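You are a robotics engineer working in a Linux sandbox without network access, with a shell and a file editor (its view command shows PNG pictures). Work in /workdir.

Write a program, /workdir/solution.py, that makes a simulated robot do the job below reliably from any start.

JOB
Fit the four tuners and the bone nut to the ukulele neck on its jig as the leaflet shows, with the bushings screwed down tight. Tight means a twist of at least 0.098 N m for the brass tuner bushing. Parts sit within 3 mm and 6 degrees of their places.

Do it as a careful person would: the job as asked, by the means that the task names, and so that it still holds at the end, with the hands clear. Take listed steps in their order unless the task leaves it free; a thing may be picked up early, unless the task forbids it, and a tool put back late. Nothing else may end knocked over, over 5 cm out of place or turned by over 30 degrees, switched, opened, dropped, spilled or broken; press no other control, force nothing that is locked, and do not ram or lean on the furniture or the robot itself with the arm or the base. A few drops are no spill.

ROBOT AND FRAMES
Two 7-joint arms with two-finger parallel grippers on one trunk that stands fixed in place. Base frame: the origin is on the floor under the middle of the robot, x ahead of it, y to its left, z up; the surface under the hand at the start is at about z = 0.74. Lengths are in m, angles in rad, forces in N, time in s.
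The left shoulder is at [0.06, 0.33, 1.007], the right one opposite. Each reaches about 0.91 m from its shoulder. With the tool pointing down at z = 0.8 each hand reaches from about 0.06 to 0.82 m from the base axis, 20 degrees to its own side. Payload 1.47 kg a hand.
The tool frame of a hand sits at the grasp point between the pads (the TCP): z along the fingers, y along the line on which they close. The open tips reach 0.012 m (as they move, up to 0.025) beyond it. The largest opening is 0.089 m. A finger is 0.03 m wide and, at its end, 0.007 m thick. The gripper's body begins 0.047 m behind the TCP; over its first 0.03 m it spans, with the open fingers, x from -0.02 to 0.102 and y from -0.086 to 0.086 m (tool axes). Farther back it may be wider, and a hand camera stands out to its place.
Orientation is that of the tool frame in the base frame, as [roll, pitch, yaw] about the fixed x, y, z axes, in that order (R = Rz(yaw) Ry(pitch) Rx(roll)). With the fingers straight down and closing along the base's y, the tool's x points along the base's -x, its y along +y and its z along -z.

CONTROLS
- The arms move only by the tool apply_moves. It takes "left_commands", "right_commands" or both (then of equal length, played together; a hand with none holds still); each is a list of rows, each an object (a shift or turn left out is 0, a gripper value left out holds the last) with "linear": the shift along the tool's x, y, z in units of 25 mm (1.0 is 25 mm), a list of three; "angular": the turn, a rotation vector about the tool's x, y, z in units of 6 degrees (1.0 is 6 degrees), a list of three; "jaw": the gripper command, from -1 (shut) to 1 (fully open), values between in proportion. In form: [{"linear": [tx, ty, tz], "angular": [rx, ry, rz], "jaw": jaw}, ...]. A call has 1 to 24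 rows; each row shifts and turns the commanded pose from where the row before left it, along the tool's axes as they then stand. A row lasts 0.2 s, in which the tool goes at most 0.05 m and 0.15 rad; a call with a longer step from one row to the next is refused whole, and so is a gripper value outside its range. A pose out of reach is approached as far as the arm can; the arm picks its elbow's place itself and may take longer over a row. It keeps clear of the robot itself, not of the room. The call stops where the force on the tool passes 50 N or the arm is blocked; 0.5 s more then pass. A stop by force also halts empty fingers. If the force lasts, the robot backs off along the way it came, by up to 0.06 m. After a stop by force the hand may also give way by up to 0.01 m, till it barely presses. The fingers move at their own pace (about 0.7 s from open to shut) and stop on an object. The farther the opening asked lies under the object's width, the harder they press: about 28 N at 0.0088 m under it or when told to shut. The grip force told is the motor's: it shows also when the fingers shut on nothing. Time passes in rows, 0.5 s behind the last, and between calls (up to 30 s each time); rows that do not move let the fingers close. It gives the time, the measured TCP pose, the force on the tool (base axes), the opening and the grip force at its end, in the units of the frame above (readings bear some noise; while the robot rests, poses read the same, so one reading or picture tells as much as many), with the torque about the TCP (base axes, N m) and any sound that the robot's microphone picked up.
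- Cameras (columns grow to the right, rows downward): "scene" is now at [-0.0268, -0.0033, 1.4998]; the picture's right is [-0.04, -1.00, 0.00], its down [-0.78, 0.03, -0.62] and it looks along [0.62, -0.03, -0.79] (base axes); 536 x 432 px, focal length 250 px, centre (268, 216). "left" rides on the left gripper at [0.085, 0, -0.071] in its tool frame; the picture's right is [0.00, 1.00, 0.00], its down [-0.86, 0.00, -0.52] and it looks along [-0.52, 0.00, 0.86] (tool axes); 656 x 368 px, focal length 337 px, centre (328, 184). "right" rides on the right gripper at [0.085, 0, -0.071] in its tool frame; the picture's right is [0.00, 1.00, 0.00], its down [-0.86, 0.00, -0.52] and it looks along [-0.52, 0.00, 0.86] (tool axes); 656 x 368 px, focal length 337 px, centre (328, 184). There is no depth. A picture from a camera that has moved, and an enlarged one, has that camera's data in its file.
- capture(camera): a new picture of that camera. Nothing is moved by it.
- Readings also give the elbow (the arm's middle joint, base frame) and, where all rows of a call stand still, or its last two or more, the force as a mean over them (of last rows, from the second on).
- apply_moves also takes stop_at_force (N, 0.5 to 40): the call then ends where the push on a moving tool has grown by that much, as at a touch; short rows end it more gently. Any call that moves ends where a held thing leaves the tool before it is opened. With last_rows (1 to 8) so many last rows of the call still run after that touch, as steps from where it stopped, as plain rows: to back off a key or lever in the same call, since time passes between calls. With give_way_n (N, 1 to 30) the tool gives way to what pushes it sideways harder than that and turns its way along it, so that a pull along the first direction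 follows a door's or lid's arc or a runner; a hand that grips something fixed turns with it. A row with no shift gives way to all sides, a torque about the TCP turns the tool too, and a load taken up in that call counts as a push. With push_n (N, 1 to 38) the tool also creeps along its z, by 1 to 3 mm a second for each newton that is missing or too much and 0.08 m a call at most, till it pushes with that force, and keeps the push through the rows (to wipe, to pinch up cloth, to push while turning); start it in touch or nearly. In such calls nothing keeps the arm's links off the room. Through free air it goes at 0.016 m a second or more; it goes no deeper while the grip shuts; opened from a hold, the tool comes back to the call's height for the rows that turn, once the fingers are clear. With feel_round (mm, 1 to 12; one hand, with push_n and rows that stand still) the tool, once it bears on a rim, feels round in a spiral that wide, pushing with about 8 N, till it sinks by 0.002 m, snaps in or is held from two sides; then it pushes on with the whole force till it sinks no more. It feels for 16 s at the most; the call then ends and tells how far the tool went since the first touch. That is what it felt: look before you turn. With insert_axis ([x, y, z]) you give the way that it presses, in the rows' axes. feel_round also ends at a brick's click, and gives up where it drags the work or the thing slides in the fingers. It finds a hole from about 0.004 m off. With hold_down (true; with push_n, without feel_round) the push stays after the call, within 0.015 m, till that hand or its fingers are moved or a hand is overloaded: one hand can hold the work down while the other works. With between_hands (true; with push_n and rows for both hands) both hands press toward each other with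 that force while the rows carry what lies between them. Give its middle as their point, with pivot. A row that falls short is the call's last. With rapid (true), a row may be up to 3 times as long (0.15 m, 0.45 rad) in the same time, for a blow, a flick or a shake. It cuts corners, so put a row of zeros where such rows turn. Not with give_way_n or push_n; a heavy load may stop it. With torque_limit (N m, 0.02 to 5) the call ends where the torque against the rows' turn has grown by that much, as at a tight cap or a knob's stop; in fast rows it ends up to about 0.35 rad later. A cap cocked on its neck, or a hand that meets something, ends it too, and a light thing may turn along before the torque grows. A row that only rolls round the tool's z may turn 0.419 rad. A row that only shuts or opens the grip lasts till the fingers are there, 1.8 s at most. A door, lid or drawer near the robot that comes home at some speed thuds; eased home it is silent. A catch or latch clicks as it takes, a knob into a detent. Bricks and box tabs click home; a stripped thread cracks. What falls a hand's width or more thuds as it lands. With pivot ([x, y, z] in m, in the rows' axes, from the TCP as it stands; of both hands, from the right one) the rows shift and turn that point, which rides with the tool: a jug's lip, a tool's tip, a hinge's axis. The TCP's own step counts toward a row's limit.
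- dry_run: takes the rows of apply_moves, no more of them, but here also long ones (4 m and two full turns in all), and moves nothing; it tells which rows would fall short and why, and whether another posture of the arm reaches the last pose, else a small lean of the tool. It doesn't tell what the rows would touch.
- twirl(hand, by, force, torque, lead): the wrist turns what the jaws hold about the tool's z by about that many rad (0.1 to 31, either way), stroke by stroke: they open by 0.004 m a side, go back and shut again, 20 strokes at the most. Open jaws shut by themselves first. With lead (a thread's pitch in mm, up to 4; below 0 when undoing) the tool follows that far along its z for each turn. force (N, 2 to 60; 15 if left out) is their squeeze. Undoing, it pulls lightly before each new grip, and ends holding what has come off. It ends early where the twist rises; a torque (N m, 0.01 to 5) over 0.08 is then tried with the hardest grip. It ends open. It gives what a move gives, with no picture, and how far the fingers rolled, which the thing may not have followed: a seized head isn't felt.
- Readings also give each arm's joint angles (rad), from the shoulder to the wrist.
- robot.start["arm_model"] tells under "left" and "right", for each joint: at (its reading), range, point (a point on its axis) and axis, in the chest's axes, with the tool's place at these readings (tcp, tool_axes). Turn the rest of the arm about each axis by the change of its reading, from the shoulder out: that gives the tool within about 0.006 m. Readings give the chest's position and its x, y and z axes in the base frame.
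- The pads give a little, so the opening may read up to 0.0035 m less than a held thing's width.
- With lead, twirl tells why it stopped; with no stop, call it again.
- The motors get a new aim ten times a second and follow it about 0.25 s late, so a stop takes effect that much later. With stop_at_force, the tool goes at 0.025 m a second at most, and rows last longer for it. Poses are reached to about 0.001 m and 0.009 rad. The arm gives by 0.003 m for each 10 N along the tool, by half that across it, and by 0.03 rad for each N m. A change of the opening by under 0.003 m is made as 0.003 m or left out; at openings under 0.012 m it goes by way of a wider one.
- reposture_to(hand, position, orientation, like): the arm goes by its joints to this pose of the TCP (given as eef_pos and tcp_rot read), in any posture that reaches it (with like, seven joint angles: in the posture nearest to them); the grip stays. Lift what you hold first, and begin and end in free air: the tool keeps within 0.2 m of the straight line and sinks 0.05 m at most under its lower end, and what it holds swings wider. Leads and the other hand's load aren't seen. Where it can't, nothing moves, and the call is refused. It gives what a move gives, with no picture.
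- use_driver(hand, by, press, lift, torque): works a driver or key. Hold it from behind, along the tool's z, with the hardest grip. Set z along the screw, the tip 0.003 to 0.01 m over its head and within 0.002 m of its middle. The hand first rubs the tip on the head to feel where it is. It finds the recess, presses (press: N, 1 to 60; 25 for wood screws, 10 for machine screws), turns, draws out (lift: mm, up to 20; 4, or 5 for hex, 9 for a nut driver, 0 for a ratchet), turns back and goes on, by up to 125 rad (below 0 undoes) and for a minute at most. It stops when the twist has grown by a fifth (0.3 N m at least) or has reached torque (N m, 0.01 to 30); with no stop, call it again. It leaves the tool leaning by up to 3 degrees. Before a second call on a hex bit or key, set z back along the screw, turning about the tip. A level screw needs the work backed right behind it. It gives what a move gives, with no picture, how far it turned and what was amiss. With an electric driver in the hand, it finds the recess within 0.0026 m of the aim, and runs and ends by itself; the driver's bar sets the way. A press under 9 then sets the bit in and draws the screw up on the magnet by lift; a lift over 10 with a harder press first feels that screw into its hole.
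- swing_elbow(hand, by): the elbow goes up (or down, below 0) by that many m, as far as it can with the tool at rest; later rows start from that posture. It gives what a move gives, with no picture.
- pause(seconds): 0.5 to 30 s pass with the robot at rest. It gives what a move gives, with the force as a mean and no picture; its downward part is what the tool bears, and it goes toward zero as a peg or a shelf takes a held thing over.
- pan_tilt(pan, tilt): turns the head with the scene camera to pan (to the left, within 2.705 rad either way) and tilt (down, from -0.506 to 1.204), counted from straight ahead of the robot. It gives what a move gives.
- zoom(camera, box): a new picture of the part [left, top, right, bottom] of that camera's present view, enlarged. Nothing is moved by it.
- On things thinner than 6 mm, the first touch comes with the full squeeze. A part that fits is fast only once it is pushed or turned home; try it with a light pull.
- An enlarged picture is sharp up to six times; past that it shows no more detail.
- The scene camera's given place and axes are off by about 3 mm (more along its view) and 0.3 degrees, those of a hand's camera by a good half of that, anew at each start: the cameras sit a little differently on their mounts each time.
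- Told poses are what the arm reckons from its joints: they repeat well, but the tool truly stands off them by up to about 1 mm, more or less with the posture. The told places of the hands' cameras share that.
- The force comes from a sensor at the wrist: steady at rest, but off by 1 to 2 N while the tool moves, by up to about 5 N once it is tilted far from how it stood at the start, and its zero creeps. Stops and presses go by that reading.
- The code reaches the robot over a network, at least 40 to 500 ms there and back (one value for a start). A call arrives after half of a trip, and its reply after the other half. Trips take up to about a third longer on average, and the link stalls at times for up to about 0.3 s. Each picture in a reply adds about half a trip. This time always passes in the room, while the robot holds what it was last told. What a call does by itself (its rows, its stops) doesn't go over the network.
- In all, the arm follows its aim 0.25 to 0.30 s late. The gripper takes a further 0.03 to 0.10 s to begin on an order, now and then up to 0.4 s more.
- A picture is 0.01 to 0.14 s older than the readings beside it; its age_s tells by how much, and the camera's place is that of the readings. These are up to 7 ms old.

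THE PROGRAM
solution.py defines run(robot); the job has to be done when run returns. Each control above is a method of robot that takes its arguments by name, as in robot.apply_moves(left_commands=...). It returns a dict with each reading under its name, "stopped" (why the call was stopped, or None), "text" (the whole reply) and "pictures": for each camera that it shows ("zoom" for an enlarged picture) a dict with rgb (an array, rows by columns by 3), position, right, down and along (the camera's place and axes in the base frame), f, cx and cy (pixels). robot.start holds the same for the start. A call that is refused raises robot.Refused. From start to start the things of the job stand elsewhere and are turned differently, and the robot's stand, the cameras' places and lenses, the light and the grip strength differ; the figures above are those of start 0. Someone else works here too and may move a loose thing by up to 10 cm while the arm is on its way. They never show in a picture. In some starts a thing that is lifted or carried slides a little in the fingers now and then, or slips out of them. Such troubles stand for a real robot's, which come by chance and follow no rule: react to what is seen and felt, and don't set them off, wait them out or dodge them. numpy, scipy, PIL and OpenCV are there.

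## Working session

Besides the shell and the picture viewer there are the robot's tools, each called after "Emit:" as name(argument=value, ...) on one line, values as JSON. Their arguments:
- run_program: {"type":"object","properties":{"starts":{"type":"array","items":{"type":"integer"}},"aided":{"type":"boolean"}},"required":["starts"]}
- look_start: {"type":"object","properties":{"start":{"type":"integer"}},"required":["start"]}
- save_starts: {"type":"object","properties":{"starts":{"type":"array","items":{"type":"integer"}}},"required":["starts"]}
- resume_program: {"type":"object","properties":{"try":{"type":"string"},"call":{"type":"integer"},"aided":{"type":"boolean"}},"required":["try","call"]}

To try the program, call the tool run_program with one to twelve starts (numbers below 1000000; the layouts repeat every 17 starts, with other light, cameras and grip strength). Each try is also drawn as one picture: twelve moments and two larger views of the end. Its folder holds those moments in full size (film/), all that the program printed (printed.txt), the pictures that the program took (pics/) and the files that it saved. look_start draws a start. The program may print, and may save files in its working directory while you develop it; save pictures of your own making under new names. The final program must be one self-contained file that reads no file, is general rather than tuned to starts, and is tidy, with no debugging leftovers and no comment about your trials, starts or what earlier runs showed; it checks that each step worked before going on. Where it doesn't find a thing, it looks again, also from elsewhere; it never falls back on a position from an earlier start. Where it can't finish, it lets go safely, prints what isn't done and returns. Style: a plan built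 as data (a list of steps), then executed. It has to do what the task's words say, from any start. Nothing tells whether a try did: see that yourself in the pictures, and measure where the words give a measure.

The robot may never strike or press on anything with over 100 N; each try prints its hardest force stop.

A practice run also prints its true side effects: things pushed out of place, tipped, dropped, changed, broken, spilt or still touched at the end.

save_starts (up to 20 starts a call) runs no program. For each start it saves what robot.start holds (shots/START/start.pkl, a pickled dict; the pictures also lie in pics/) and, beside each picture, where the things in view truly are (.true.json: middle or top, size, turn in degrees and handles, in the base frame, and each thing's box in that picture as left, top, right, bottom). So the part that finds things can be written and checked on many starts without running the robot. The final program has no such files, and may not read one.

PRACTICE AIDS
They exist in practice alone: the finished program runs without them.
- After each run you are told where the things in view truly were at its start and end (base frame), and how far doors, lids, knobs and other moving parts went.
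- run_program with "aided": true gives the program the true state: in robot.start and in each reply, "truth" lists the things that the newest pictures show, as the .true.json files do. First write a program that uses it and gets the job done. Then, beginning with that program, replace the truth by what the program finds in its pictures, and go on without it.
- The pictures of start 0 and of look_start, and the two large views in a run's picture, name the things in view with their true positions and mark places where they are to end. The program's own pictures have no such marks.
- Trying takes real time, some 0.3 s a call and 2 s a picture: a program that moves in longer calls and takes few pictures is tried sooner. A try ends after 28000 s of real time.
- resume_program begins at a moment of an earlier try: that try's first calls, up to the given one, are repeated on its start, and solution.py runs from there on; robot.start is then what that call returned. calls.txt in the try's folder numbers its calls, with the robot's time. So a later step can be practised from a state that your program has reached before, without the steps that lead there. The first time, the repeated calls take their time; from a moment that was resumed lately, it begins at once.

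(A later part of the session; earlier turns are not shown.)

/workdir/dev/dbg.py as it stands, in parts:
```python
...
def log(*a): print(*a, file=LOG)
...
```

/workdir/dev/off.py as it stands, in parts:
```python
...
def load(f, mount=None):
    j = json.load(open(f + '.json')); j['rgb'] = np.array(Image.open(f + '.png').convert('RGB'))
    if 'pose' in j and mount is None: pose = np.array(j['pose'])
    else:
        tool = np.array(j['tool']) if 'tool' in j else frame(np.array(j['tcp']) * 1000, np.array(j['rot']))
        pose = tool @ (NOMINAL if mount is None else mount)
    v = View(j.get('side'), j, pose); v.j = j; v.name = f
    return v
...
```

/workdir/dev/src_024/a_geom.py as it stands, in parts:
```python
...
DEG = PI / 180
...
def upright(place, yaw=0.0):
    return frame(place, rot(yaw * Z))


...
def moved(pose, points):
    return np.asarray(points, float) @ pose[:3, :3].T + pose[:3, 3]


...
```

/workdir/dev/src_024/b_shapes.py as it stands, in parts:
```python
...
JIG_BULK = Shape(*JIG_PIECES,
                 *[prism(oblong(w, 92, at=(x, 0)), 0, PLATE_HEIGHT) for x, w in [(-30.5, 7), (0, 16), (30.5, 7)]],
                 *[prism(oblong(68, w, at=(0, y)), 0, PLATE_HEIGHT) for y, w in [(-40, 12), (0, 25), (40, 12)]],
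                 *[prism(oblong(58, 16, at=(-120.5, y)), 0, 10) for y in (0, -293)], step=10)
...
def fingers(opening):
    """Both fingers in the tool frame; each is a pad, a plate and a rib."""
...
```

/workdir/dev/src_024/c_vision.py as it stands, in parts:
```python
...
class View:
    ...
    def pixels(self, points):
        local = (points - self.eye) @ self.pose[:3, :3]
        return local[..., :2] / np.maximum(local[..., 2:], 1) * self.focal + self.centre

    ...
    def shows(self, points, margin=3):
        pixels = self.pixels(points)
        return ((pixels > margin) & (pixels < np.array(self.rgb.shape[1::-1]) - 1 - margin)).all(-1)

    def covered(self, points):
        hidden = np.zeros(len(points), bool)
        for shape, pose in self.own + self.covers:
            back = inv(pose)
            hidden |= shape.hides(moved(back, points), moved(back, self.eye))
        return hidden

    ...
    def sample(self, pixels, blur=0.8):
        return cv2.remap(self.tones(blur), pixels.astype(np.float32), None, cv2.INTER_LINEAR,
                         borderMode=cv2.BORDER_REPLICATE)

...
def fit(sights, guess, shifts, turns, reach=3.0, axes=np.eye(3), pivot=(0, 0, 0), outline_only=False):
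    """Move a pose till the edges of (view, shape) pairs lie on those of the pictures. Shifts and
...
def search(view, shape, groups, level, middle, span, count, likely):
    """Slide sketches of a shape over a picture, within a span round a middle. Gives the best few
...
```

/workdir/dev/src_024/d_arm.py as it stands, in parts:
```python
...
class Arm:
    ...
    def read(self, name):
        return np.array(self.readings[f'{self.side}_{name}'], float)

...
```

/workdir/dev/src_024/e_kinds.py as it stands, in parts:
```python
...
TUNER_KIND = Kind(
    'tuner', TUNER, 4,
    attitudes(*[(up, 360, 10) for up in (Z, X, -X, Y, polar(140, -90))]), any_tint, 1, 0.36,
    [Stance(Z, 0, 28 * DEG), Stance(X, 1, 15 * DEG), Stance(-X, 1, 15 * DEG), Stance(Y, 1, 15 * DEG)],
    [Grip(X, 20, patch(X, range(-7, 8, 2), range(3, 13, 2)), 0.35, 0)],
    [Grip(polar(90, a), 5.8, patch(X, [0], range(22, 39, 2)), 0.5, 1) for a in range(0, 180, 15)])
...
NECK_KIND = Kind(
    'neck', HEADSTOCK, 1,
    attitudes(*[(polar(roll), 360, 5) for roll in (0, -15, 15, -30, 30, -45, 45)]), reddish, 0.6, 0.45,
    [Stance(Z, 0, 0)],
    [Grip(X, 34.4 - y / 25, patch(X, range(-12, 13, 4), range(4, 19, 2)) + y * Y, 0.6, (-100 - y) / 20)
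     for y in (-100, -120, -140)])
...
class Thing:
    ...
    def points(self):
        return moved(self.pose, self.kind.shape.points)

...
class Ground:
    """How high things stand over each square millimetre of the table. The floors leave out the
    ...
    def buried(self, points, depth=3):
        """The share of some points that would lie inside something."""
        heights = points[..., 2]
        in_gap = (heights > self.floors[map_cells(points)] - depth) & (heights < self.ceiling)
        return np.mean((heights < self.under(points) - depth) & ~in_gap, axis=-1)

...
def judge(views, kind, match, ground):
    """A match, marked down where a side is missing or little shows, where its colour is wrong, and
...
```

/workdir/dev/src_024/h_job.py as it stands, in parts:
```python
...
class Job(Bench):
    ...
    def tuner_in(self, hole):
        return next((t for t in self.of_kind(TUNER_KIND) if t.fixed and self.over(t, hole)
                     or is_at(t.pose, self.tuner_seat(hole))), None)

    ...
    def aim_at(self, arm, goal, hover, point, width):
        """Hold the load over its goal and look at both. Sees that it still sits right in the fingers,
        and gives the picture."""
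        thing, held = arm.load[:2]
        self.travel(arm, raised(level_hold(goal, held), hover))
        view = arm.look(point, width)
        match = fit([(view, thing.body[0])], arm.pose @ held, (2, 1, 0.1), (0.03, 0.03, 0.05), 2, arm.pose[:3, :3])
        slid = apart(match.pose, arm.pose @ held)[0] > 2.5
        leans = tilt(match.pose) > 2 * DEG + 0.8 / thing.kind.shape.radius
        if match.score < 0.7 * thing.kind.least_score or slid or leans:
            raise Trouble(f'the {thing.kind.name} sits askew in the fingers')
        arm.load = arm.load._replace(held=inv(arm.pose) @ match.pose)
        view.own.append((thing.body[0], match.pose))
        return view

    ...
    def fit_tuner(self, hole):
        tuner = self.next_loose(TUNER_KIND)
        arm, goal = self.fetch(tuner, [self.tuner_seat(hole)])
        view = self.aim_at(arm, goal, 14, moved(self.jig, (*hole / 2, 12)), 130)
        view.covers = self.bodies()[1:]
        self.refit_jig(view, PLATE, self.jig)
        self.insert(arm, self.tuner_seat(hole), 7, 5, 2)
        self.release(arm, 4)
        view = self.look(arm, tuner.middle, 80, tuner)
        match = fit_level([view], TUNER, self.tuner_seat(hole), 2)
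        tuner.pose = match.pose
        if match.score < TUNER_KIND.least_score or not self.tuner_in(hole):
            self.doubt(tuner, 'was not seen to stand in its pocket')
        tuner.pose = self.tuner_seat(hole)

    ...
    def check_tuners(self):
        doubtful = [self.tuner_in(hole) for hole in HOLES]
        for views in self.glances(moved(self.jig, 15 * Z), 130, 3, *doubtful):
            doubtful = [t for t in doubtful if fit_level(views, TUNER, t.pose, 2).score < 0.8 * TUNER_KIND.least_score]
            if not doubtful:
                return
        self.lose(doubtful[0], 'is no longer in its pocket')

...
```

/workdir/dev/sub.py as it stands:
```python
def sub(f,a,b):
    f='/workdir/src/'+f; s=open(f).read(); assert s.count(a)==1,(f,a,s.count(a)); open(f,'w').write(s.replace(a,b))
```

View /workdir/runs/024_start126/film.png

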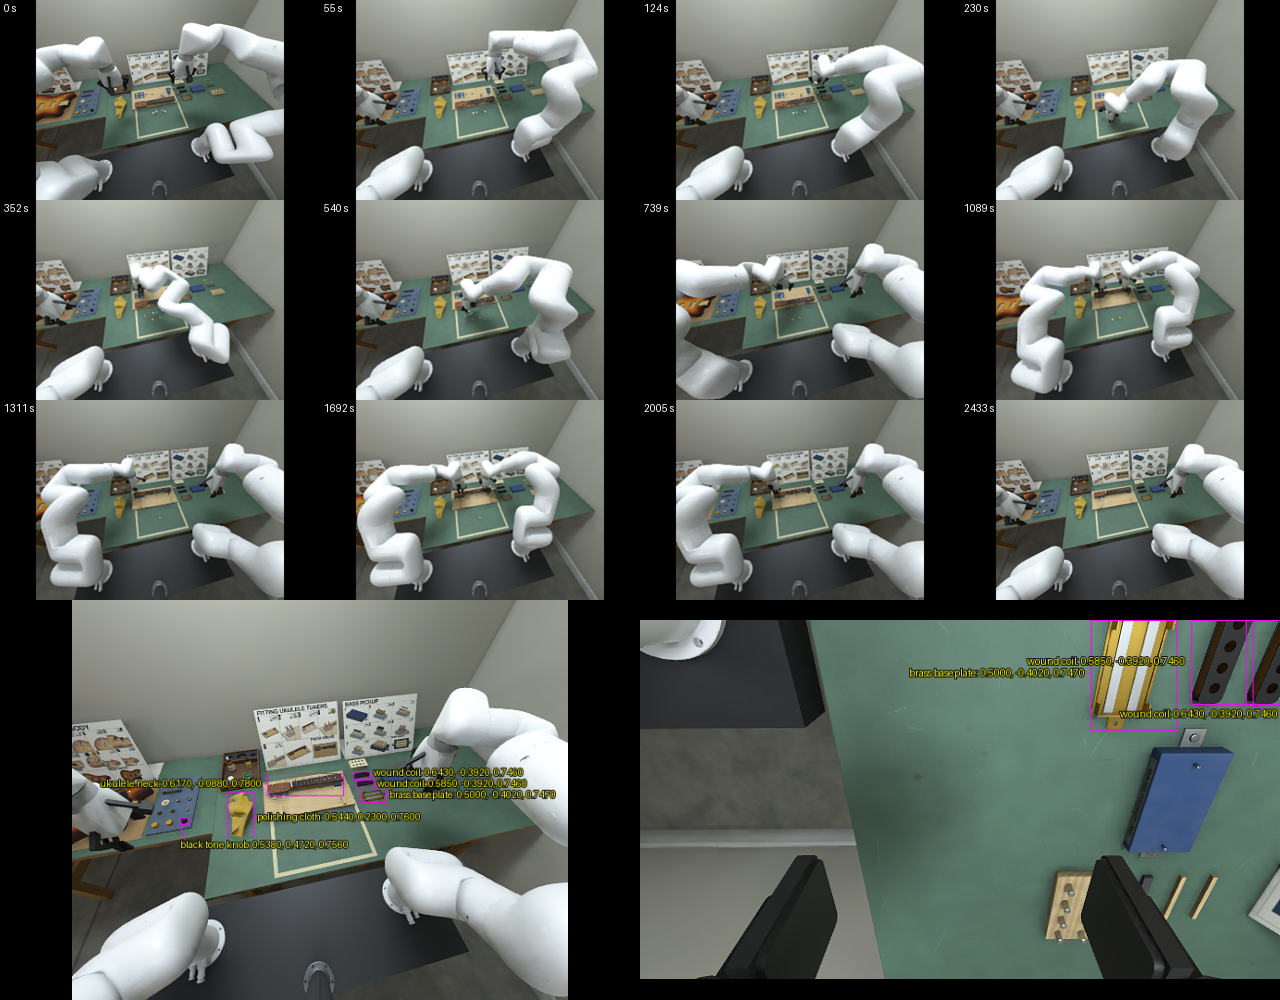

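```bash
cd /workdir; sed -n '590,800p' runs/024_start126/log.txt | grep -v "^      #\|pic p" | cut -c1-170 | head -70; sed -n '601,617p' runs/024_start126/log.txt | cut -c1-190
```

```text
STEP lay the neck over the posts (real 833s, clock 665.6)
    fit check_tuners p078,p079 0.54 n676 d[-0.4,-0.6,-0.0,0.0,0.0,-0.0] -> [632.2  24.5 758. ] yaw -90 tilt 0
    fit check_tuners p078,p079 0.50 n714 d[0.4,-0.7,0.0,0.0,0.0,0.2] -> [632.1  69.7 758. ] yaw -90 tilt 0
    fit check_tuners p078,p079 0.52 n683 d[-0.2,1.3,0.0,-0.0,-0.0,0.1] -> [596.5  23.9 758. ] yaw 90 tilt 0
    fit check_tuners p078,p079 0.55 n703 d[0.1,0.5,-0.0,0.0,-0.0,-0.3] -> [597.3  70.2 758. ] yaw 90 tilt 0
  take neck [500.6  48.2 768. ] yaw -1 tilt 0 by right cost 1.4 w 38.4 o 46 lean 0 off -0 bite 12.2 then None
    fit take p080 0.83 n440 d[0.8,-0.1,0.0,0.0,-0.0,0.1] -> [501.3  48.1 768. ] yaw -1 tilt 0
   !#443 r apply {'stop_at_force': 6} at [499.6 -52.6 790.5] yaw -91 lean 1 e [  4.2   0.3 -23.5] w 46.4 F [-0.2  0.   0.3] q[-0.4  0.3  0.7] 
   !#447 r apply  at [499.8 -51.7 822.3] yaw -91 lean 1 e [4.4 1.2 6.3] w 0.0 F [-0.3  0.   0.1] q[-0.4  0.2  0.8] stopped in row 1 (right hand): the held thing left the 
  TROUBLE Trouble('the neck slipped in the fingers')
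  state 4
STEP have the hands empty (real 846s, clock 687.4)
  TROUBLE Trouble('the neck has fallen')
  state 5
STEP find the jig and the parts (real 846s, clock 687.4)
    fit register p081,p082 0.59 n2981 d[-0.0,0.1,-0.0,0.0,-0.0,0.0] -> [615.3  47.2 758. ] yaw 0 tilt 0
    detect neck 9.6s [0.45, 0.3, 0.27, 0.26, 0.25, 0.21]
    fit examine p093,p094 0.61 n964 d[-0.6,-0.0,0.0,-0.1,0.7,0.0] -> [502.2  48.4 768.3] yaw -1 tilt 1
    fit examine p093,p094 0.61 n964 d[-0.7,-0.1,-0.0,-0.3,1.2,0.0] -> [502.2  48.4 768.3] yaw -1 tilt 1
  examine neck [503.  37. 778.] -> False [502.8  36.7 777.6] yaw -1 tilt 1
    fit lies_still p088,p089 0.52 n1015 d[-0.4,0.0,0.0,0.0,0.0,-0.7] -> [597.8  23.8 758. ] yaw 89 tilt 0
    fit lies_still p089,p090 0.48 n1016 d[-0.2,0.8,-0.0,0.0,-0.0,0.1] -> [633.6  24.5 758. ] yaw -90 tilt 0
    fit lies_still p089,p090 0.55 n1038 d[0.3,0.5,0.0,0.0,0.0,0.1] -> [633.2  70.  758. ] yaw -90 tilt 0
    fit lies_still p088,p089 0.53 n1036 d[0.4,-0.9,-0.0,0.0,-0.0,-0.3] -> [598.7  70.6 758. ] yaw 90 tilt 0
    fit lies_still p087,p092 0.59 n538 d[-0.6,0.7,-0.0,0.0,0.0,-1.2] -> [386.1  23.8 740. ] yaw -122 tilt 0
    fit lies_still p082,p085 0.73 n525 d[0.6,-0.9,-0.0,0.0,-0.0,0.2] -> [ 563.6 -240.   758. ] yaw 37 tilt 0
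    fit lies_still p083,p084 0.75 n603 d[-1.2,-0.5,0.7,0.3,-0.1,0.4] -> [ 647.2 -311.1  750.1] yaw 110 tilt 34
    fit register p095,p096 0.57 n2960 d[-0.2,-0.7,0.0,0.0,0.0,-0.0] -> [615.1  46.6 758. ] yaw 0 tilt 0
    detect neck 10.1s [0.45, 0.23, 0.23, 0.21, 0.18, 0.18]
    fit lies_still p097,p098 0.47 n1023 d[-0.2,0.1,0.0,-0.0,0.0,-1.0] -> [597.5  23.4 758. ] yaw 89 tilt 0
    fit lies_still p097,p098 0.44 n666 d[-0.3,0.9,-0.0,0.0,-0.0,-0.3] -> [633.5  23.9 758. ] yaw -90 tilt 0
    fit lies_still p097,p098 0.46 n633 d[0.4,0.6,0.0,0.0,-0.0,0.3] -> [633.2  69.2 758. ] yaw -90 tilt 0
    fit lies_still p097,p098 0.51 n1020 d[0.4,-0.6,-0.0,0.0,0.0,-0.0] -> [598.2  70.  758. ] yaw 90 tilt 0
    fit lies_still p095,p100 0.65 n1072 d[-0.2,0.2,0.0,-0.0,0.0,-0.5] -> [340.3 -96.8 740. ] yaw 149 tilt 0
    fit lies_still p095,p100 0.52 n534 d[-0.0,0.9,0.0,-0.0,-0.0,2.6] -> [386.   23.1 740. ] yaw -119 tilt 0
    fit lies_still p103,p105 0.71 n507 d[-0.1,-1.1,-0.0,0.0,-0.0,-1.3] -> [ 563.2 -240.6  758. ] yaw 36 tilt 0
    fit lies_still p095,p100 0.64 n1058 d[-0.4,0.5,0.0,0.0,0.0,0.3] -> [340.8 -36.7 740. ] yaw -180 tilt 0
    fit lies_still p103 0.71 n201 d[-1.6,-0.3,1.0,1.1,-0.3,1.7] -> [ 647.2 -311.6  750.1] yaw 112 tilt 34
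    fit register p107,p108 0.55 n1345 d[-0.0,0.8,-0.0,-0.0,0.0,-0.1] -> [615.1  47.3 758. ] yaw -0 tilt 0
    detect neck 7.1s [0.14, 0.14, 0.12, 0.11, 0.11, 0.11]
    fit lies_still p107 0.75 n201 d[-0.5,0.8,0.5,0.4,-0.1,0.6] -> [ 645.8 -310.8  750.1] yaw 110 tilt 34
    fit register p116,p117 0.69 n1912 d[-0.1,0.4,-0.0,-0.0,0.0,0.0] -> [615.   47.7 758. ] yaw -0 tilt 0
    detect neck 7.1s [0.47, 0.45, 0.35, 0.19, 0.17, 0.17]
    fit lies_still p117,p120 0.49 n914 d[-0.4,0.0,0.0,0.0,0.0,-0.4] -> [597.4  24.3 758. ] yaw 90 tilt 0
    fit lies_still p117,p118 0.47 n971 d[-0.4,0.8,-0.0,0.0,-0.0,-0.3] -> [633.2  25.1 758. ] yaw -90 tilt 0
    fit lies_still p117,p118 0.49 n970 d[0.6,0.6,0.0,0.0,-0.0,0.1] -> [633.1  70.1 758. ] yaw -90 tilt 0
    fit lies_still p117,p120 0.52 n894 d[0.0,-0.8,0.0,0.0,-0.0,-0.1] -> [598.3  70.8 758. ] yaw 90 tilt 0
    fit lies_still p121 0.61 n264 d[-1.7,0.2,-0.0,-0.0,-0.0,0.4] -> [386.2  25.  740. ] yaw -121 tilt 0
    fit lies_still p123,p124 0.75 n514 d[0.1,0.5,0.0,-0.0,-0.0,-0.4] -> [ 562.4 -239.2  758. ] yaw 36 tilt 0
    fit lies_still p123 0.81 n201 d[-0.2,0.5,0.2,0.2,-0.0,0.3] -> [ 646.  -310.2  750.1] yaw 110 tilt 34
STEP lay the neck over the posts (real 981s, clock 853.0)
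  TROUBLE Trouble('no loose neck was found')
  state 6
STEP find the jig and the parts (real 981s, clock 853.0)
    fit register p125,p126 0.54 n3004 d[0.3,-0.7,0.0,0.0,0.0,0.1] -> [615.3  47.1 758. ] yaw -0 tilt 0
    detect neck 10.0s [0.48, 0.46, 0.41, 0.3, 0.29, 0.26]
    fit examine p137,p138 0.62 n964 d[-0.9,-0.0,-0.7,0.2,0.7,0.1] -> [502.   48.5 767.7] yaw -1 tilt 1
    fit examine p137,p138 0.62 n964 d[-1.0,-0.1,-0.7,-0.1,1.3,0.1] -> [502.   48.5 767.7] yaw -1 tilt 1
    fit at_rest p137,p138 0.61 n964 d[0.2,0.0,-0.0,-0.0,0.0,0.0] -> [502.4  48.5 768. ] yaw -1 tilt 0
  examine neck [503.  37. 778.] -> True [502.2  36.8 777.3] yaw -1 tilt 0
    fit lies_still p132,p133 0.55 n1015 d[-0.4,-0.0,0.0,0.0,0.0,-0.4] -> [597.8  23.7 758. ] yaw 90 tilt 0
    fit lies_still p133,p134 0.50 n1014 d[-0.3,0.6,-0.0,0.0,-0.0,-0.6] -> [633.3  24.4 758. ] yaw -91 tilt 0
    fit lies_still p133,p134 0.55 n1027 d[0.3,0.5,0.0,0.0,0.0,0.4] -> [633.3  69.7 758. ] yaw -90 tilt 0
    fit lies_still p132,p133 0.53 n1040 d[0.4,-0.9,0.0,0.0,-0.0,0.0] -> [598.7  70.5 758. ] yaw 90 tilt 0
    fit lies_still p136 0.52 n233 d[-0.4,-0.5,-0.0,0.0,-0.0,-3.4] -> [340.8 -96.3 740. ] yaw 146 tilt 0
    fit lies_still p131,p136 0.57 n541 d[-0.6,0.8,-0.0,0.0,-0.0,3.8] -> [386.2  23.7 740. ] yaw -117 tilt 0
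    fit lies_still p126,p129 0.72 n525 d[0.2,-0.7,-0.0,0.0,-0.0,0.6] -> [ 563.1 -240.1  758. ] yaw 37 tilt 0
    fit lies_still p136 0.61 n225 d[-0.8,-0.2,-0.0,-0.0,-0.0,-0.3] -> [341.2 -36.  740. ] yaw 179 tilt 0
    fit lies_still p127,p128 0.72 n603 d[-1.2,0.1,0.8,0.2,-0.1,0.4] -> [ 646.7 -311.3  750.1] yaw 110 tilt 34
STEP lay the neck over the posts (real 1029s, clock 916.0)
  take neck [500.6  48.2 768. ] yaw -1 tilt 0 by right cost 1.4 w 38.4 o 46 lean 0 off -0 bite 12.2 then None
      #435 r apply  at [502.9 -51.5 850.3] yaw -92 lean 1 e [-154.7  -94.7  -91.2] w 88.5 F [0.2 0.2 0.1] q[-0.4  0.2  0.8] 
      #436 r pause  at [503.  -51.5 850.3] yaw -92 lean 1 e [ 4.1  0.3 -0.6] w 88.5 F [-0.1  0.4  0. ] q[-0.4  0.2  0.8] 
      pic p080
    fit take p080 0.83 n440 d[0.8,-0.1,0.0,0.0,-0.0,0.1] -> [501.3  48.1 768. ] yaw -1 tilt 0
      #438 r apply  at [504.1 -52.2 840.8] yaw -91 lean 1 e [  5.2  -0.4 -10.1] w 46.4 F [-0.4  0.2  0.3] q[-0.4  0.2  0.8] 
      #439 r apply  at [504.3 -51.1 813.8] yaw -91 lean 1 e [  4.5   0.8 -27.1] w 46.4 F [-0.5  0.5  0. ] q[-0.4  0.3  0.8] 
      #440 r pause  at [504.3 -51.  813.7] yaw -91 lean 1 e [ 4.5  0.9 -0.2] w 46.4 F [-0.1  0.   0.2] q[-0.4  0.3  0.8] 
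      #441 r apply  at [499.9 -51.9 813.3] yaw -91 lean 1 e [ 0.1  0.  -0.6] w 46.4 F [-0.1  0.4  0.1] q[-0.4  0.3  0.7] 
      #442 r pause  at [500.1 -51.8 813.5] yaw -91 lean 1 e [ 4.7  1.1 -0.5] w 46.4 F [-0.1  0.4  0.1] q[-0.4  0.3  0.7] 
   !#443 r apply {'stop_at_force': 6} at [499.6 -52.6 790.5] yaw -91 lean 1 e [  4.2   0.3 -23.5] w 46.4 F [-0.2  0.   0.3] q[-0.4  0.3  0.7] 
      #444 r pause  at [499.6 -52.5 790.8] yaw -91 lean 1 e [ 4.2  0.4 -0.2] w 46.4 F [-0.1  0.2  0.2] q[-0.4  0.3  0.7] 
      #445 r apply  at [499.6 -52.5 790.8] yaw -91 lean 1 e [ 4.2  0.4 -0.2] w 38.2 F [-0.1  0.1  0.2] q[-0.4  0.3  0.7] 
      #446 r apply  at [499.9 -52.2 816. ] yaw -91 lean 1 e [ 4.5  0.7 25. ] w 38.2 F [-0.5  0.5  0. ] q[-0.4  0.2  0.8] 
   !#447 r apply  at [499.8 -51.7 822.3] yaw -91 lean 1 e [4.4 1.2 6.3] w 0.0 F [-0.3  0.   0.1] q[-0.4  0.2  0.8] stopped in row 1 (right hand): the held thing left the tool; the commanded 
  TROUBLE Trouble('the neck slipped in the fingers')
  state 4
```

```bash
cd /workdir; export OMP_NUM_THREADS=1 OPENBLAS_NUM_THREADS=1; cat > /tmp/t4.py <<'E'
exec(open('/workdir/dev/off.py').read())
import re,os
for run in sorted(glob.glob('runs/02[24]_start*')):
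    L=open(run+'/log.txt').read().splitlines()
    jig=None
    for i,l in enumerate(L):
        if 'fit register' in l:
            m=re.search(r'-> \[(.*?)\] yaw (-?\d+)',l); jig=upright(list(map(float,m.group(1).split())),float(m.group(2))*DEG)
        if l.startswith('  examine neck'):
            f=[x for x in L[i-4:i] if 'fit examine' in x][-1]
            ps=re.search(r'p(\d+),p(\d+)',f).groups(); m=re.search(r'-> \[(.*?)\] yaw (-?\d+)',f)
            pose=upright(list(map(float,m.group(1).split())),float(m.group(2))*DEG)
            views=[load(f'{run}/p{n}') for n in ps]
            for v in views: v.own=[(fingers(v.j['width']),np.array(v.j['tool']))]; v.covers=[(JIG_BULK,jig)]
            g=Ground([(JIG_BULK,jig)]); k=NECK_KIND; sh=k.shape
            m=fit([(v,sh) for v in views],pose,(3,3,2),(.1,.1,.3),pivot=sh.middle)
            core = moved(m.pose, sh.middle + k.core * (sh.points[::5] - sh.middle))
            tones=np.vstack([v.sample(v.pixels(core[s])[None])[0] for v in views if (s:=v.shows(core)&~v.covered(core)).any()])
            print(run[5:],ps[0],'True' in l,f'{m.score:.2f} worst {m.worst:.2f} col {k.tint(tones).mean():.2f} red {np.median(tones[:,2]):.2f} bur {g.buried(moved(m.pose,sh.points)):.2f} -> {judge(views,k,m,g).score:.2f}')
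E
python3 /tmp/t4.py
```

```text
022_start101 021 True 0.64 worst 0.45 col 0.93 red 0.56 bur 0.00 -> 0.50
022_start102 021 True 0.69 worst 0.50 col 0.94 red 0.59 bur 0.00 -> 0.56
022_start103 021 True 0.69 worst 0.49 col 0.92 red 0.55 bur 0.00 -> 0.54
022_start104 023 True 0.73 worst 0.50 col 0.93 red 0.55 bur 0.00 -> 0.57
022_start106 021 True 0.68 worst 0.50 col 0.94 red 0.59 bur 0.00 -> 0.56
022_start107 021 True 0.66 worst 0.49 col 0.91 red 0.51 bur 0.00 -> 0.52
022_start109 021 True 0.66 worst 0.46 col 0.93 red 0.55 bur 0.00 -> 0.52
022_start112 021 True 0.70 worst 0.47 col 0.96 red 0.62 bur 0.00 -> 0.56
022_start113 021 True 0.72 worst 0.49 col 0.92 red 0.53 bur 0.00 -> 0.56
022_start115 021 True 0.65 worst 0.44 col 0.87 red 0.46 bur 0.00 -> 0.48
022_start99 021 True 0.71 worst 0.53 col 0.91 red 0.51 bur 0.00 -> 0.56
024_start116 021 True 0.68 worst 0.46 col 0.90 red 0.50 bur 0.00 -> 0.51
024_start117 021 True 0.72 worst 0.50 col 0.90 red 0.49 bur 0.00 -> 0.55
024_start118 021 True 0.72 worst 0.53 col 0.94 red 0.58 bur 0.00 -> 0.59
024_start119 021 True 0.71 worst 0.55 col 0.95 red 0.61 bur 0.00 -> 0.60
024_start120 021 True 0.68 worst 0.47 col 0.95 red 0.62 bur 0.00 -> 0.55
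024_start121 021 True 0.71 worst 0.55 col 0.95 red 0.59 bur 0.00 -> 0.60
024_start122 021 True 0.66 worst 0.38 col 0.92 red 0.52 bur 0.00 -> 0.48
024_start123 023 True 0.72 worst 0.54 col 0.98 red 0.75 bur 0.00 -> 0.62
024_start124 021 True 0.70 worst 0.51 col 0.88 red 0.47 bur 0.00 -> 0.53
024_start125 021 True 0.73 worst 0.51 col 0.96 red 0.62 bur 0.00 -> 0.59
024_start126 021 True 0.73 worst 0.53 col 0.88 red 0.47 bur 0.00 -> 0.55
024_start126 076 True 0.72 worst 0.53 col 0.88 red 0.48 bur 0.00 -> 0.55
024_start126 093 False 0.61 worst 0.44 col 0.85 red 0.44 bur 0.00 -> 0.44
024_start126 137 True 0.62 worst 0.43 col 0.85 red 0.44 bur 0.00 -> 0.45
024_start127 021 True 0.69 worst 0.52 col 0.95 red 0.59 bur 0.00 -> 0.58
```

```bash
cd /workdir; python3 - <<'E'
import glob,re,collections,numpy as np
D=collections.defaultdict(list)
for run in sorted(glob.glob('runs/02[24]_start*')):
    L=open(run+'/log.txt').read().splitlines()
    for i,l in enumerate(L):
        m=re.match(r'  examine (\w+) .*-> (True|False)',l)
        if m and m.group(1)!='neck':
            d=[x for x in L[i-3:i] if 'detect' in x]
            if d:
                s=eval(d[-1].split('s ',1)[1]) if '[' in d[-1] else []
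                D[m.groups()].append(s[0] if s else 0)
        m=re.match(r'    fit (take|aim_at|refit_jig|fit_tuner|check_tuners|lay_neck|start_bushing|sits|look_over|lies_still) \S+ ([\d.]+)',l)
        if m:
            kind=''
            if m.group(1) in('take','aim_at'):
                kind=[x for x in L[:i] if x.startswith('  take')][-1].split()[1]
            D[(m.group(1),kind)].append(float(m.group(2)))
for k,v in sorted(D.items()): v=np.sort(v); print(k,len(v),'low',v[:5],'5%',np.percentile(v,5).round(2),'med',np.median(v).round(2),'top',v[-3:])
E
for s in 118 120 123 125; do grep -B14 "TROUBLE" runs/024_start$s/log.txt | grep -v "^      #\|pic p\|detect\|at_rest" | cut -c1-160 | head -12; echo; done
```

```text
('aim_at', 'bushing') 92 low [0.74 0.76 0.76 0.77 0.77] 5% 0.78 med 0.82 top [0.86 0.86 0.86]
('aim_at', 'neck') 24 low [0.28 0.42 0.66 0.67 0.67] 5% 0.46 med 0.71 top [0.75 0.76 0.77]
('aim_at', 'nut') 22 low [0.49 0.66 0.67 0.67 0.7 ] 5% 0.66 med 0.73 top [0.81 0.81 0.82]
('aim_at', 'tuner') 94 low [0.28 0.44 0.45 0.46 0.5 ] 5% 0.51 med 0.58 top [0.66 0.67 0.67]
('bushing', 'False') 7 low [0.02 0.02 0.02 0.24 0.3 ] 5% 0.02 med 0.24 top [0.3  0.31 0.35]
('bushing', 'True') 207 low [0.53 0.59 0.61 0.61 0.62] 5% 0.66 med 0.79 top [0.84 0.85 0.85]
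('check_tuners', '') 100 low [0.35 0.37 0.4  0.41 0.42] 5% 0.43 med 0.5 top [0.59 0.59 0.6 ]
('fit_tuner', '') 92 low [0.59 0.59 0.59 0.6  0.6 ] 5% 0.6 med 0.65 top [0.7  0.71 0.74]
('lay_neck', '') 46 low [0.53 0.55 0.56 0.56 0.56] 5% 0.56 med 0.63 top [0.7  0.71 0.72]
('lies_still', '') 107 low [0.05 0.11 0.11 0.14 0.15] 5% 0.2 med 0.55 top [0.75 0.75 0.81]
('look_over', '') 220 low [0.2  0.23 0.28 0.29 0.3 ] 5% 0.39 med 0.6 top [0.81 0.81 0.81]
('nut', 'False') 155 low [0.08 0.13 0.14 0.15 0.15] 5% 0.16 med 0.23 top [0.31 0.31 0.31]
('nut', 'True') 52 low [0.4  0.5  0.52 0.52 0.54] 5% 0.52 med 0.64 top [0.75 0.76 0.76]
('refit_jig', '') 209 low [0.38 0.4  0.4  0.4  0.41] 5% 0.43 med 0.59 top [0.75 0.78 0.8 ]
('sits', '') 52 low [0.53 0.55 0.56 0.57 0.58] 5% 0.57 med 0.7 top [0.82 0.82 0.83]
('start_bushing', '') 92 low [0.45 0.52 0.52 0.55 0.56] 5% 0.56 med 0.64 top [0.77 0.77 0.78]
('take', 'bushing') 207 low [0.03 0.41 0.53 0.58 0.67] 5% 0.74 med 0.83 top [0.89 0.89 0.9 ]
('take', 'neck') 25 low [0.67 0.68 0.68 0.7  0.7 ] 5% 0.68 med 0.73 top [0.83 0.84 0.84]
('take', 'nut') 45 low [0.12 0.32 0.48 0.64 0.65] 5% 0.51 med 0.82 top [0.87 0.89 0.92]
('take', 'tuner') 133 low [0.45 0.47 0.48 0.48 0.48] 5% 0.49 med 0.58 top [0.7  0.7  0.71]
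('tuner', 'True') 134 low [0.36 0.36 0.38 0.38 0.39] 5% 0.39 med 0.53 top [0.63 0.64 0.65]
    fit take p092 0.73 n252 d[-0.0,-0.2,-0.0,-0.2,-0.7,9.5] -> [705.7 -61.  751.8] yaw -145 tilt 176
    fit examine p093,p094 0.75 n449 d[0.3,-0.1,1.2,3.6,5.5,-3.7] -> [705.4 -61.1 750.6] yaw -131 tilt 174
    fit examine p093,p094 0.76 n460 d[0.2,-0.2,1.0,1.3,4.9,-1.9] -> [705.2 -61.  750.9] yaw -133 tilt 175
  examine bushing [705. -61. 746.] -> True [705.2 -61.1 746. ] yaw -151 tilt 177
  TROUBLE Trouble('the bushing does not lie as was thought')

    fit take p089 0.78 n256 d[-1.4,0.7,-0.1,-0.6,0.4,10.2] -> [ 656.4 -113.   751.8] yaw -171 tilt 176
    fit examine p090,p091 0.80 n474 d[-1.1,0.0,-0.6,-4.2,-2.3,13.7] -> [ 656.3 -113.8  752.3] yaw -174 tilt 178
    fit examine p090,p091 0.74 n446 d[-1.2,-0.0,-0.2,-5.5,-2.3,5.7] -> [ 656.1 -114.1  752. ] yaw -166 tilt 174
  examine bushing [ 655. -114.  746.] -> True [ 656.2 -113.4  745.9] yaw -178 tilt 178
  TROUBLE Trouble('the bushing does not lie as was thought')

    fit examine p102,p103 0.05 n517 d[-0.6,-0.5,0.3,-0.6,-0.4,7.2] -> [486.6  60.8 740.3] yaw 15 tilt 1
    fit examine p102,p103 0.05 n517 d[-0.6,-0.5,0.3,-0.6,-0.4,7.2] -> [486.6  60.8 740.3] yaw 15 tilt 1
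    fit examine p104,p105 0.03 n516 d[-0.2,-0.5,-0.1,-0.3,-0.0,1.8] -> [487.   60.8 739.9] yaw 9 tilt 0
    fit examine p104,p105 0.03 n516 d[-0.2,-0.5,-0.1,-0.3,-0.0,1.8] -> [487.   60.8 739.9] yaw 9 tilt 0
  examine bushing [487.  61. 746.] -> False [487.1  61.3 745.7] yaw 7 tilt 0
  TROUBLE Trouble('the bushing does not lie as was thought')

    fit examine p081,p082 0.02 n494 d[0.2,-0.0,0.0,-0.0,-0.0,-2.1] -> [435.5 -36.7 740. ] yaw 180 tilt 0
    fit examine p081,p082 0.02 n494 d[0.2,-0.0,0.0,-0.0,-0.0,-2.1] -> [435.5 -36.7 740. ] yaw 180 tilt 0
    fit examine p083,p084 0.03 n518 d[-1.0,0.7,0.1,-0.2,0.2,-2.8] -> [436.8 -37.3 740.1] yaw 179 tilt 0
    fit examine p083,p084 0.03 n518 d[-1.0,0.7,0.1,-0.2,0.2,-2.8] -> [436.8 -37.3 740.1] yaw 179 tilt 0
  examine bushing [436. -37. 746.] -> False [435.8 -36.7 745.7] yaw -178 tilt 0
  TROUBLE Trouble('the bushing was not gripped as meant')
```

```bash
cd /workdir; python3 - <<'E'
import glob,re,collections,numpy as np
for run in sorted(glob.glob('runs/02[24]_start*')):
    L=open(run+'/log.txt').read().splitlines()
    for i,l in enumerate(L):
        m=re.match(r'  examine (tuner) .*-> (True|False)',l)
        if m:
            d=[x for x in L[i-3:i] if 'detect' in x]
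            s=eval(d[-1].split('s ',1)[1])
            if s[0]<.42:
                f=[x.split()[2:4] for x in L[i-6:i] if 'fit examine' in x]
                print(run[5:],l.strip()[14:],s[:4],f)
    print(run[5:], 'survey tuner', [x.split('s ',1)[1] for x in L if 'detect tuner' in x][0])
E
```

```text
Traceback (most recent call last):
  File "<stdin>", line 12, in <module>
IndexError: list index out of range
```

```bash
cd /workdir; python3 - <<'E'
import glob,re,collections,numpy as np
for run in sorted(glob.glob('runs/02[24]_start*')):
    L=open(run+'/log.txt').read().splitlines()
    for i,l in enumerate(L):
        m=re.match(r'  examine (tuner) .*-> (True|False)',l)
        if m:
            d=[x for x in L[i-3:i] if 'detect' in x]
            s=eval(d[-1].split('s ',1)[1])
            if s[0]<.42:
                f=[x.split()[2:4] for x in L[i-6:i] if 'fit examine' in x]
                print(run[5:],l.strip()[14:],s[:4],f[0])
    print('          ',run[5:], 'survey tuner', [x.split('s ',1)[1] for x in L if 'detect tuner' in x][:1])
E
```

```text
           022_start100 survey tuner []
022_start101 [558.  74. 778.] -> True [557.5  73.4 777.8] yaw -16 tilt 0 [0.39, 0.19, 0.18, 0.15] ['p027,p028', '0.44']
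           022_start101 survey tuner ['[0.44, 0.44, 0.43, 0.42, 0.38, 0.25]']
022_start102 [402. -57. 750.] -> True [402.3 -56.9 750.8] yaw -40 tilt 89 [0.36, 0.19, 0.17, 0.14] ['p066,p067', '0.46']
           022_start102 survey tuner ['[0.49, 0.48, 0.47, 0.46, 0.44, 0.24]']
           022_start103 survey tuner ['[0.47, 0.45, 0.45, 0.36, 0.23, 0.23]']
           022_start104 survey tuner ['[0.52, 0.52, 0.49, 0.49, 0.45, 0.28]']
022_start106 [722.  41. 778.] -> True [721.6  40.2 777.8] yaw -90 tilt 0 [0.39, 0.2, 0.19, 0.18] ['p029,p030', '0.47']
           022_start106 survey tuner ['[0.52, 0.49, 0.43, 0.42, 0.3, 0.28]']
           022_start107 survey tuner ['[0.46, 0.45, 0.44, 0.43, 0.24, 0.24]']
022_start109 [ 556. -346.  764.] -> True [ 557.3 -345.3  762.3] yaw -6 tilt 91 [0.38, 0.24, 0.21, 0.16] ['p025,p026', '0.47']
022_start109 [ 557. -345.  762.] -> True [ 557.2 -345.2  762.3] yaw -6 tilt 91 [0.36, 0.22, 0.2, 0.16] ['p066,p067', '0.46']
022_start109 [399. -38. 762.] -> True [399.7 -37.1 762.4] yaw -60 tilt 90 [0.39, 0.36, 0.17, 0.17] ['p069,p070', '0.42']
           022_start109 survey tuner ['[0.47, 0.46, 0.46, 0.43, 0.42, 0.39]']
           022_start112 survey tuner ['[0.51, 0.5, 0.49, 0.48, 0.48, 0.42]']
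           022_start113 survey tuner ['[0.51, 0.51, 0.42, 0.41, 0.39, 0.28]']
022_start115 [ 596. -225.  751.] -> True [ 597.2 -224.7  751. ] yaw 2 tilt 89 [0.38, 0.23, 0.18, 0.15] ['p031,p032', '0.46']
           022_start115 survey tuner ['[0.49, 0.44, 0.41, 0.41, 0.4, 0.4]']
           022_start99 survey tuner ['[0.56, 0.55, 0.53, 0.5, 0.49, 0.49]']
           024_start116 survey tuner ['[0.46, 0.4, 0.39, 0.38, 0.36, 0.25]']
           024_start117 survey tuner ['[0.56, 0.49, 0.47, 0.44, 0.31, 0.28]']
           024_start118 survey tuner ['[0.49, 0.47, 0.45, 0.38, 0.25, 0.25]']
024_start119 [636. 160. 772.] -> True [636.3 161.6 772. ] yaw -37 tilt 89 [0.39, 0.36, 0.25, 0.22] ['p066,p067', '0.47']
           024_start119 survey tuner ['[0.57, 0.47, 0.46, 0.41, 0.31, 0.31]']
           024_start120 survey tuner ['[0.53, 0.47, 0.44, 0.44, 0.41, 0.28]']
           024_start121 survey tuner ['[0.5, 0.5, 0.49, 0.46, 0.45, 0.28]']
           024_start122 survey tuner ['[0.47, 0.47, 0.46, 0.46, 0.25, 0.25]']
           024_start123 survey tuner ['[0.51, 0.46, 0.36, 0.3, 0.29, 0.28]']
           024_start124 survey tuner ['[0.47, 0.43, 0.43, 0.37, 0.37, 0.26]']
           024_start125 survey tuner ['[0.54, 0.51, 0.5, 0.36, 0.29, 0.26]']
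           024_start126 survey tuner ['[0.57, 0.51, 0.47, 0.42, 0.42, 0.25]']
           024_start127 survey tuner ['[0.53, 0.52, 0.49, 0.43, 0.33, 0.27]']
```

```bash
cd /workdir; grep -A3 -E "fit aim_at \S+ 0\.([234]|5[0])" runs/02[24]_start*/log.txt | grep -v "      #" | cut -c6-190; grep -E "fit take \S+ 0\.[01234][0-4]" runs/02[24]_start*/log.txt | cut -c6-170; grep -E "fit look_over \S+ 0\.[012]" runs/02[24]_start*/log.txt | cut -c6-170
```

```text
022_start106/log.txt:    fit aim_at p068 0.50 n336 d[0.1,0.1,-0.0,-0.1,-1.1,0.3] -> [696.  123.2 771. ] yaw 91 tilt 1
022_start106/log.txt-    fit refit_jig p068 0.53 n275 d[0.6,-1.4,0.0,-0.0,0.0,-0.0] -> [715.4 146.2 758. ] yaw 0 tilt 0

022_start109/log.txt:    fit aim_at p054 0.45 n322 d[0.6,1.3,-0.0,-1.4,-1.4,0.6] -> [632.7  70.4 771.2] yaw -89 tilt 2
022_start109/log.txt-    fit refit_jig p054 0.54 n309 d[-0.3,0.2,-0.0,0.0,-0.0,0.0] -> [614.1  47.7 758. ] yaw -0 tilt 0

022_start109/log.txt:    fit aim_at p061 0.44 n337 d[-0.3,0.2,-0.0,-1.4,0.7,-0.4] -> [595.4  26.  771.3] yaw 90 tilt 1
022_start109/log.txt-    fit refit_jig p061 0.60 n273 d[1.3,-1.2,0.0,-0.0,0.0,-0.0] -> [615.2  46.9 758. ] yaw -0 tilt 0

024_start121/log.txt:    fit aim_at p085 0.42 n336 d[1.1,-1.5,0.0,0.1,-0.2,-0.8] -> [617.6 147.5 810.4] yaw -0 tilt 0

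024_start122/log.txt:    fit aim_at p063 0.46 n319 d[0.0,0.6,-0.0,0.7,-1.1,0.2] -> [596.6  73.3 771.2] yaw 90 tilt 1
024_start122/log.txt-    fit refit_jig p063 0.72 n256 d[1.5,-0.3,-0.0,-0.0,0.0,-0.0] -> [616.   96.7 758. ] yaw -0 tilt 0

024_start125/log.txt:    fit aim_at p151 0.49 n101 d[-0.1,-0.0,-0.0,0.2,-0.0,0.7] -> [665.2 -18.9 799.1] yaw 0 tilt 0
024_start125/log.txt-    fit refit_jig p151 0.57 n373 d[-0.3,1.4,-0.0,-0.0,-0.0,0.1] -> [664.8  48.3 770.4] yaw -0 tilt 0

024_start126/log.txt:    fit aim_at p066 0.28 n311 d[0.3,-0.6,-0.0,-2.0,-0.5,1.1] -> [599.6  70.3 771.1] yaw 90 tilt 2
024_start126/log.txt-    fit refit_jig p066 0.70 n222 d[0.4,0.6,-0.0,0.0,0.0,-0.0] -> [615.6  47.4 758. ] yaw 0 tilt 0

024_start126/log.txt:    fit aim_at p075 0.28 n327 d[0.2,0.2,0.0,1.2,0.2,-0.1] -> [620.6  47.3 809.9] yaw -1 tilt 1
024_start126/log.txt-  TROUBLE Trouble('the neck sits askew in the fingers')
024_start126/log.txt-  state 3
024_start126/log.txt-STEP have the hands empty (real 822s, clock 651.9)
022_start107/log.txt:    fit take p164 0.12 n106 d[-0.8,0.1,0.6,0.5,-0.4,0.8] -> [ 706.  -208.8  749.5] yaw 135 tilt 38
024_start120/log.txt:    fit take p072 0.41 n255 d[0.7,0.0,0.0,-0.0,-0.0,2.5] -> [702.6 -33.3 740. ] yaw 44 tilt 0
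024_start123/log.txt:    fit take p101 0.03 n239 d[-0.0,-0.5,-0.0,-0.0,0.0,0.2] -> [487.1  60.9 740. ] yaw 8 tilt 0
024_start126/log.txt:    fit take p173 0.32 n142 d[-1.1,1.5,1.0,1.5,-0.3,2.3] -> [ 645.3 -311.7  750.1] yaw 113 tilt 34
022_start104/log.txt:    fit look_over p123,p124 0.23 n212 d[0.6,0.5,-0.3,0.1,0.1,-1.2] -> [599.  124.1 757.7] yaw 89 tilt 0
022_start104/log.txt:    fit look_over p123,p124 0.20 n217 d[0.1,0.8,-0.4,-0.1,0.0,-0.9] -> [598.8 169.6 757.6] yaw 89 tilt 0
022_start106/log.txt:    fit look_over p125,p126 0.28 n220 d[1.0,0.7,-0.1,0.2,0.1,-0.0] -> [697.9 170.2 757.9] yaw 90 tilt 0
022_start99/log.txt:    fit look_over p109,p110 0.29 n238 d[0.5,-0.7,-0.4,0.2,0.3,-1.4] -> [633.6 120.2 757.6] yaw -92 tilt 0
```

```bash
cd /workdir; python3 - <<'E'
exec(open('dev/sub.py').read())
sub('e_kinds.py','any_tint, 1, 0.36,','any_tint, 1, 0.31,')
sub('e_kinds.py','reddish, 0.6, 0.45,','reddish, 0.6, 0.38,')
sub('h_job.py','match.score < 0.7 * thing.kind.least_score or slid','match.score < 0.85 * thing.kind.least_score or slid')
sub('h_job.py','if match.score < TUNER_KIND.least_score or not self.tuner_in(hole)','if match.score < 1.25 * TUNER_KIND.least_score or not self.tuner_in(hole)')
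sub('h_job.py','.score < 0.8 * TUNER_KIND.least_score]','.score < 0.9 * TUNER_KIND.least_score]')
E
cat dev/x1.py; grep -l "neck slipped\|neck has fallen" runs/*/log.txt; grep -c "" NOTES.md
```

```text
RNG = np.random.default_rng(int(time.time()))
P = {'neck': np.eye(4), 'nut': np.eye(4), 'drop': None}
_lower2, _aim = Job.lower, Job.aim_at
def lower2(self, arm, goal, *a):
    k = arm.load.thing.kind.name
    return _lower2(self, arm, goal @ P.get(k, np.eye(4)), *a)
def aim2(self, arm, goal, hover, *a):
    if arm.load.thing.kind is NECK_KIND and P['drop'] is not None:
        x, P['drop'] = P['drop'], None
        self.travel(arm, raised(level_hold(goal @ frame(x * X), arm.load.held), hover + 5))
        log('  DROP', x); arm.set_opening(60); thing, arm.load = arm.load.thing, None
        self.lose(thing, 'was dropped')
    return _aim(self, arm, goal, hover, *a)
Job.lower, Job.aim_at = lower2, aim2
def go(robot, job, plan):
    tries = Counter()
    def open_steps():
        return (step for step in plan if job.jig is None and step.arguments or not step.is_done(job, *step.arguments))
    while (step := next(open_steps(), None)) and tries[step.name] < 5:
        tries[step.name] += 1
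        attempt(robot, step.name, step.action, job, *step.arguments)
    return step is None
def run(robot):
    job = Job(robot)
    if not go(robot, job, PLAN[:9]): return
    for i in range(4):
        for t in job.things: t.fixed = False
        a = RNG.uniform(0, 2 * PI)
        P['neck'] = upright((1.3 * np.cos(a), 1.3 * np.sin(a), 0), RNG.normal(0, .3) * DEG); log('  PERT neck', six(P['neck']))
        if i == 3: P['neck'] = np.eye(4); P['drop'] = RNG.uniform(-95, -15)
        if not go(robot, job, PLAN[:9]): return
    if not go(robot, job, PLAN[:-1]): return
    for i in range(6):
        job.of_kind(NUT_KIND)[0].fixed = False
        P['nut'] = upright((0, RNG.normal(0, .8), 0), RNG.normal(0, .6) * DEG); log('  PERT nut', six(P['nut']))
        if i == 5: P['nut'] = np.eye(4)
        if not go(robot, job, PLAN[:-1]): return
    print(go(robot, job, PLAN)); job.hands_clear()
runs/019_start72/log.txt
runs/020_start3/log.txt
runs/023_start15/log.txt
runs/024_start126/log.txt
30
```

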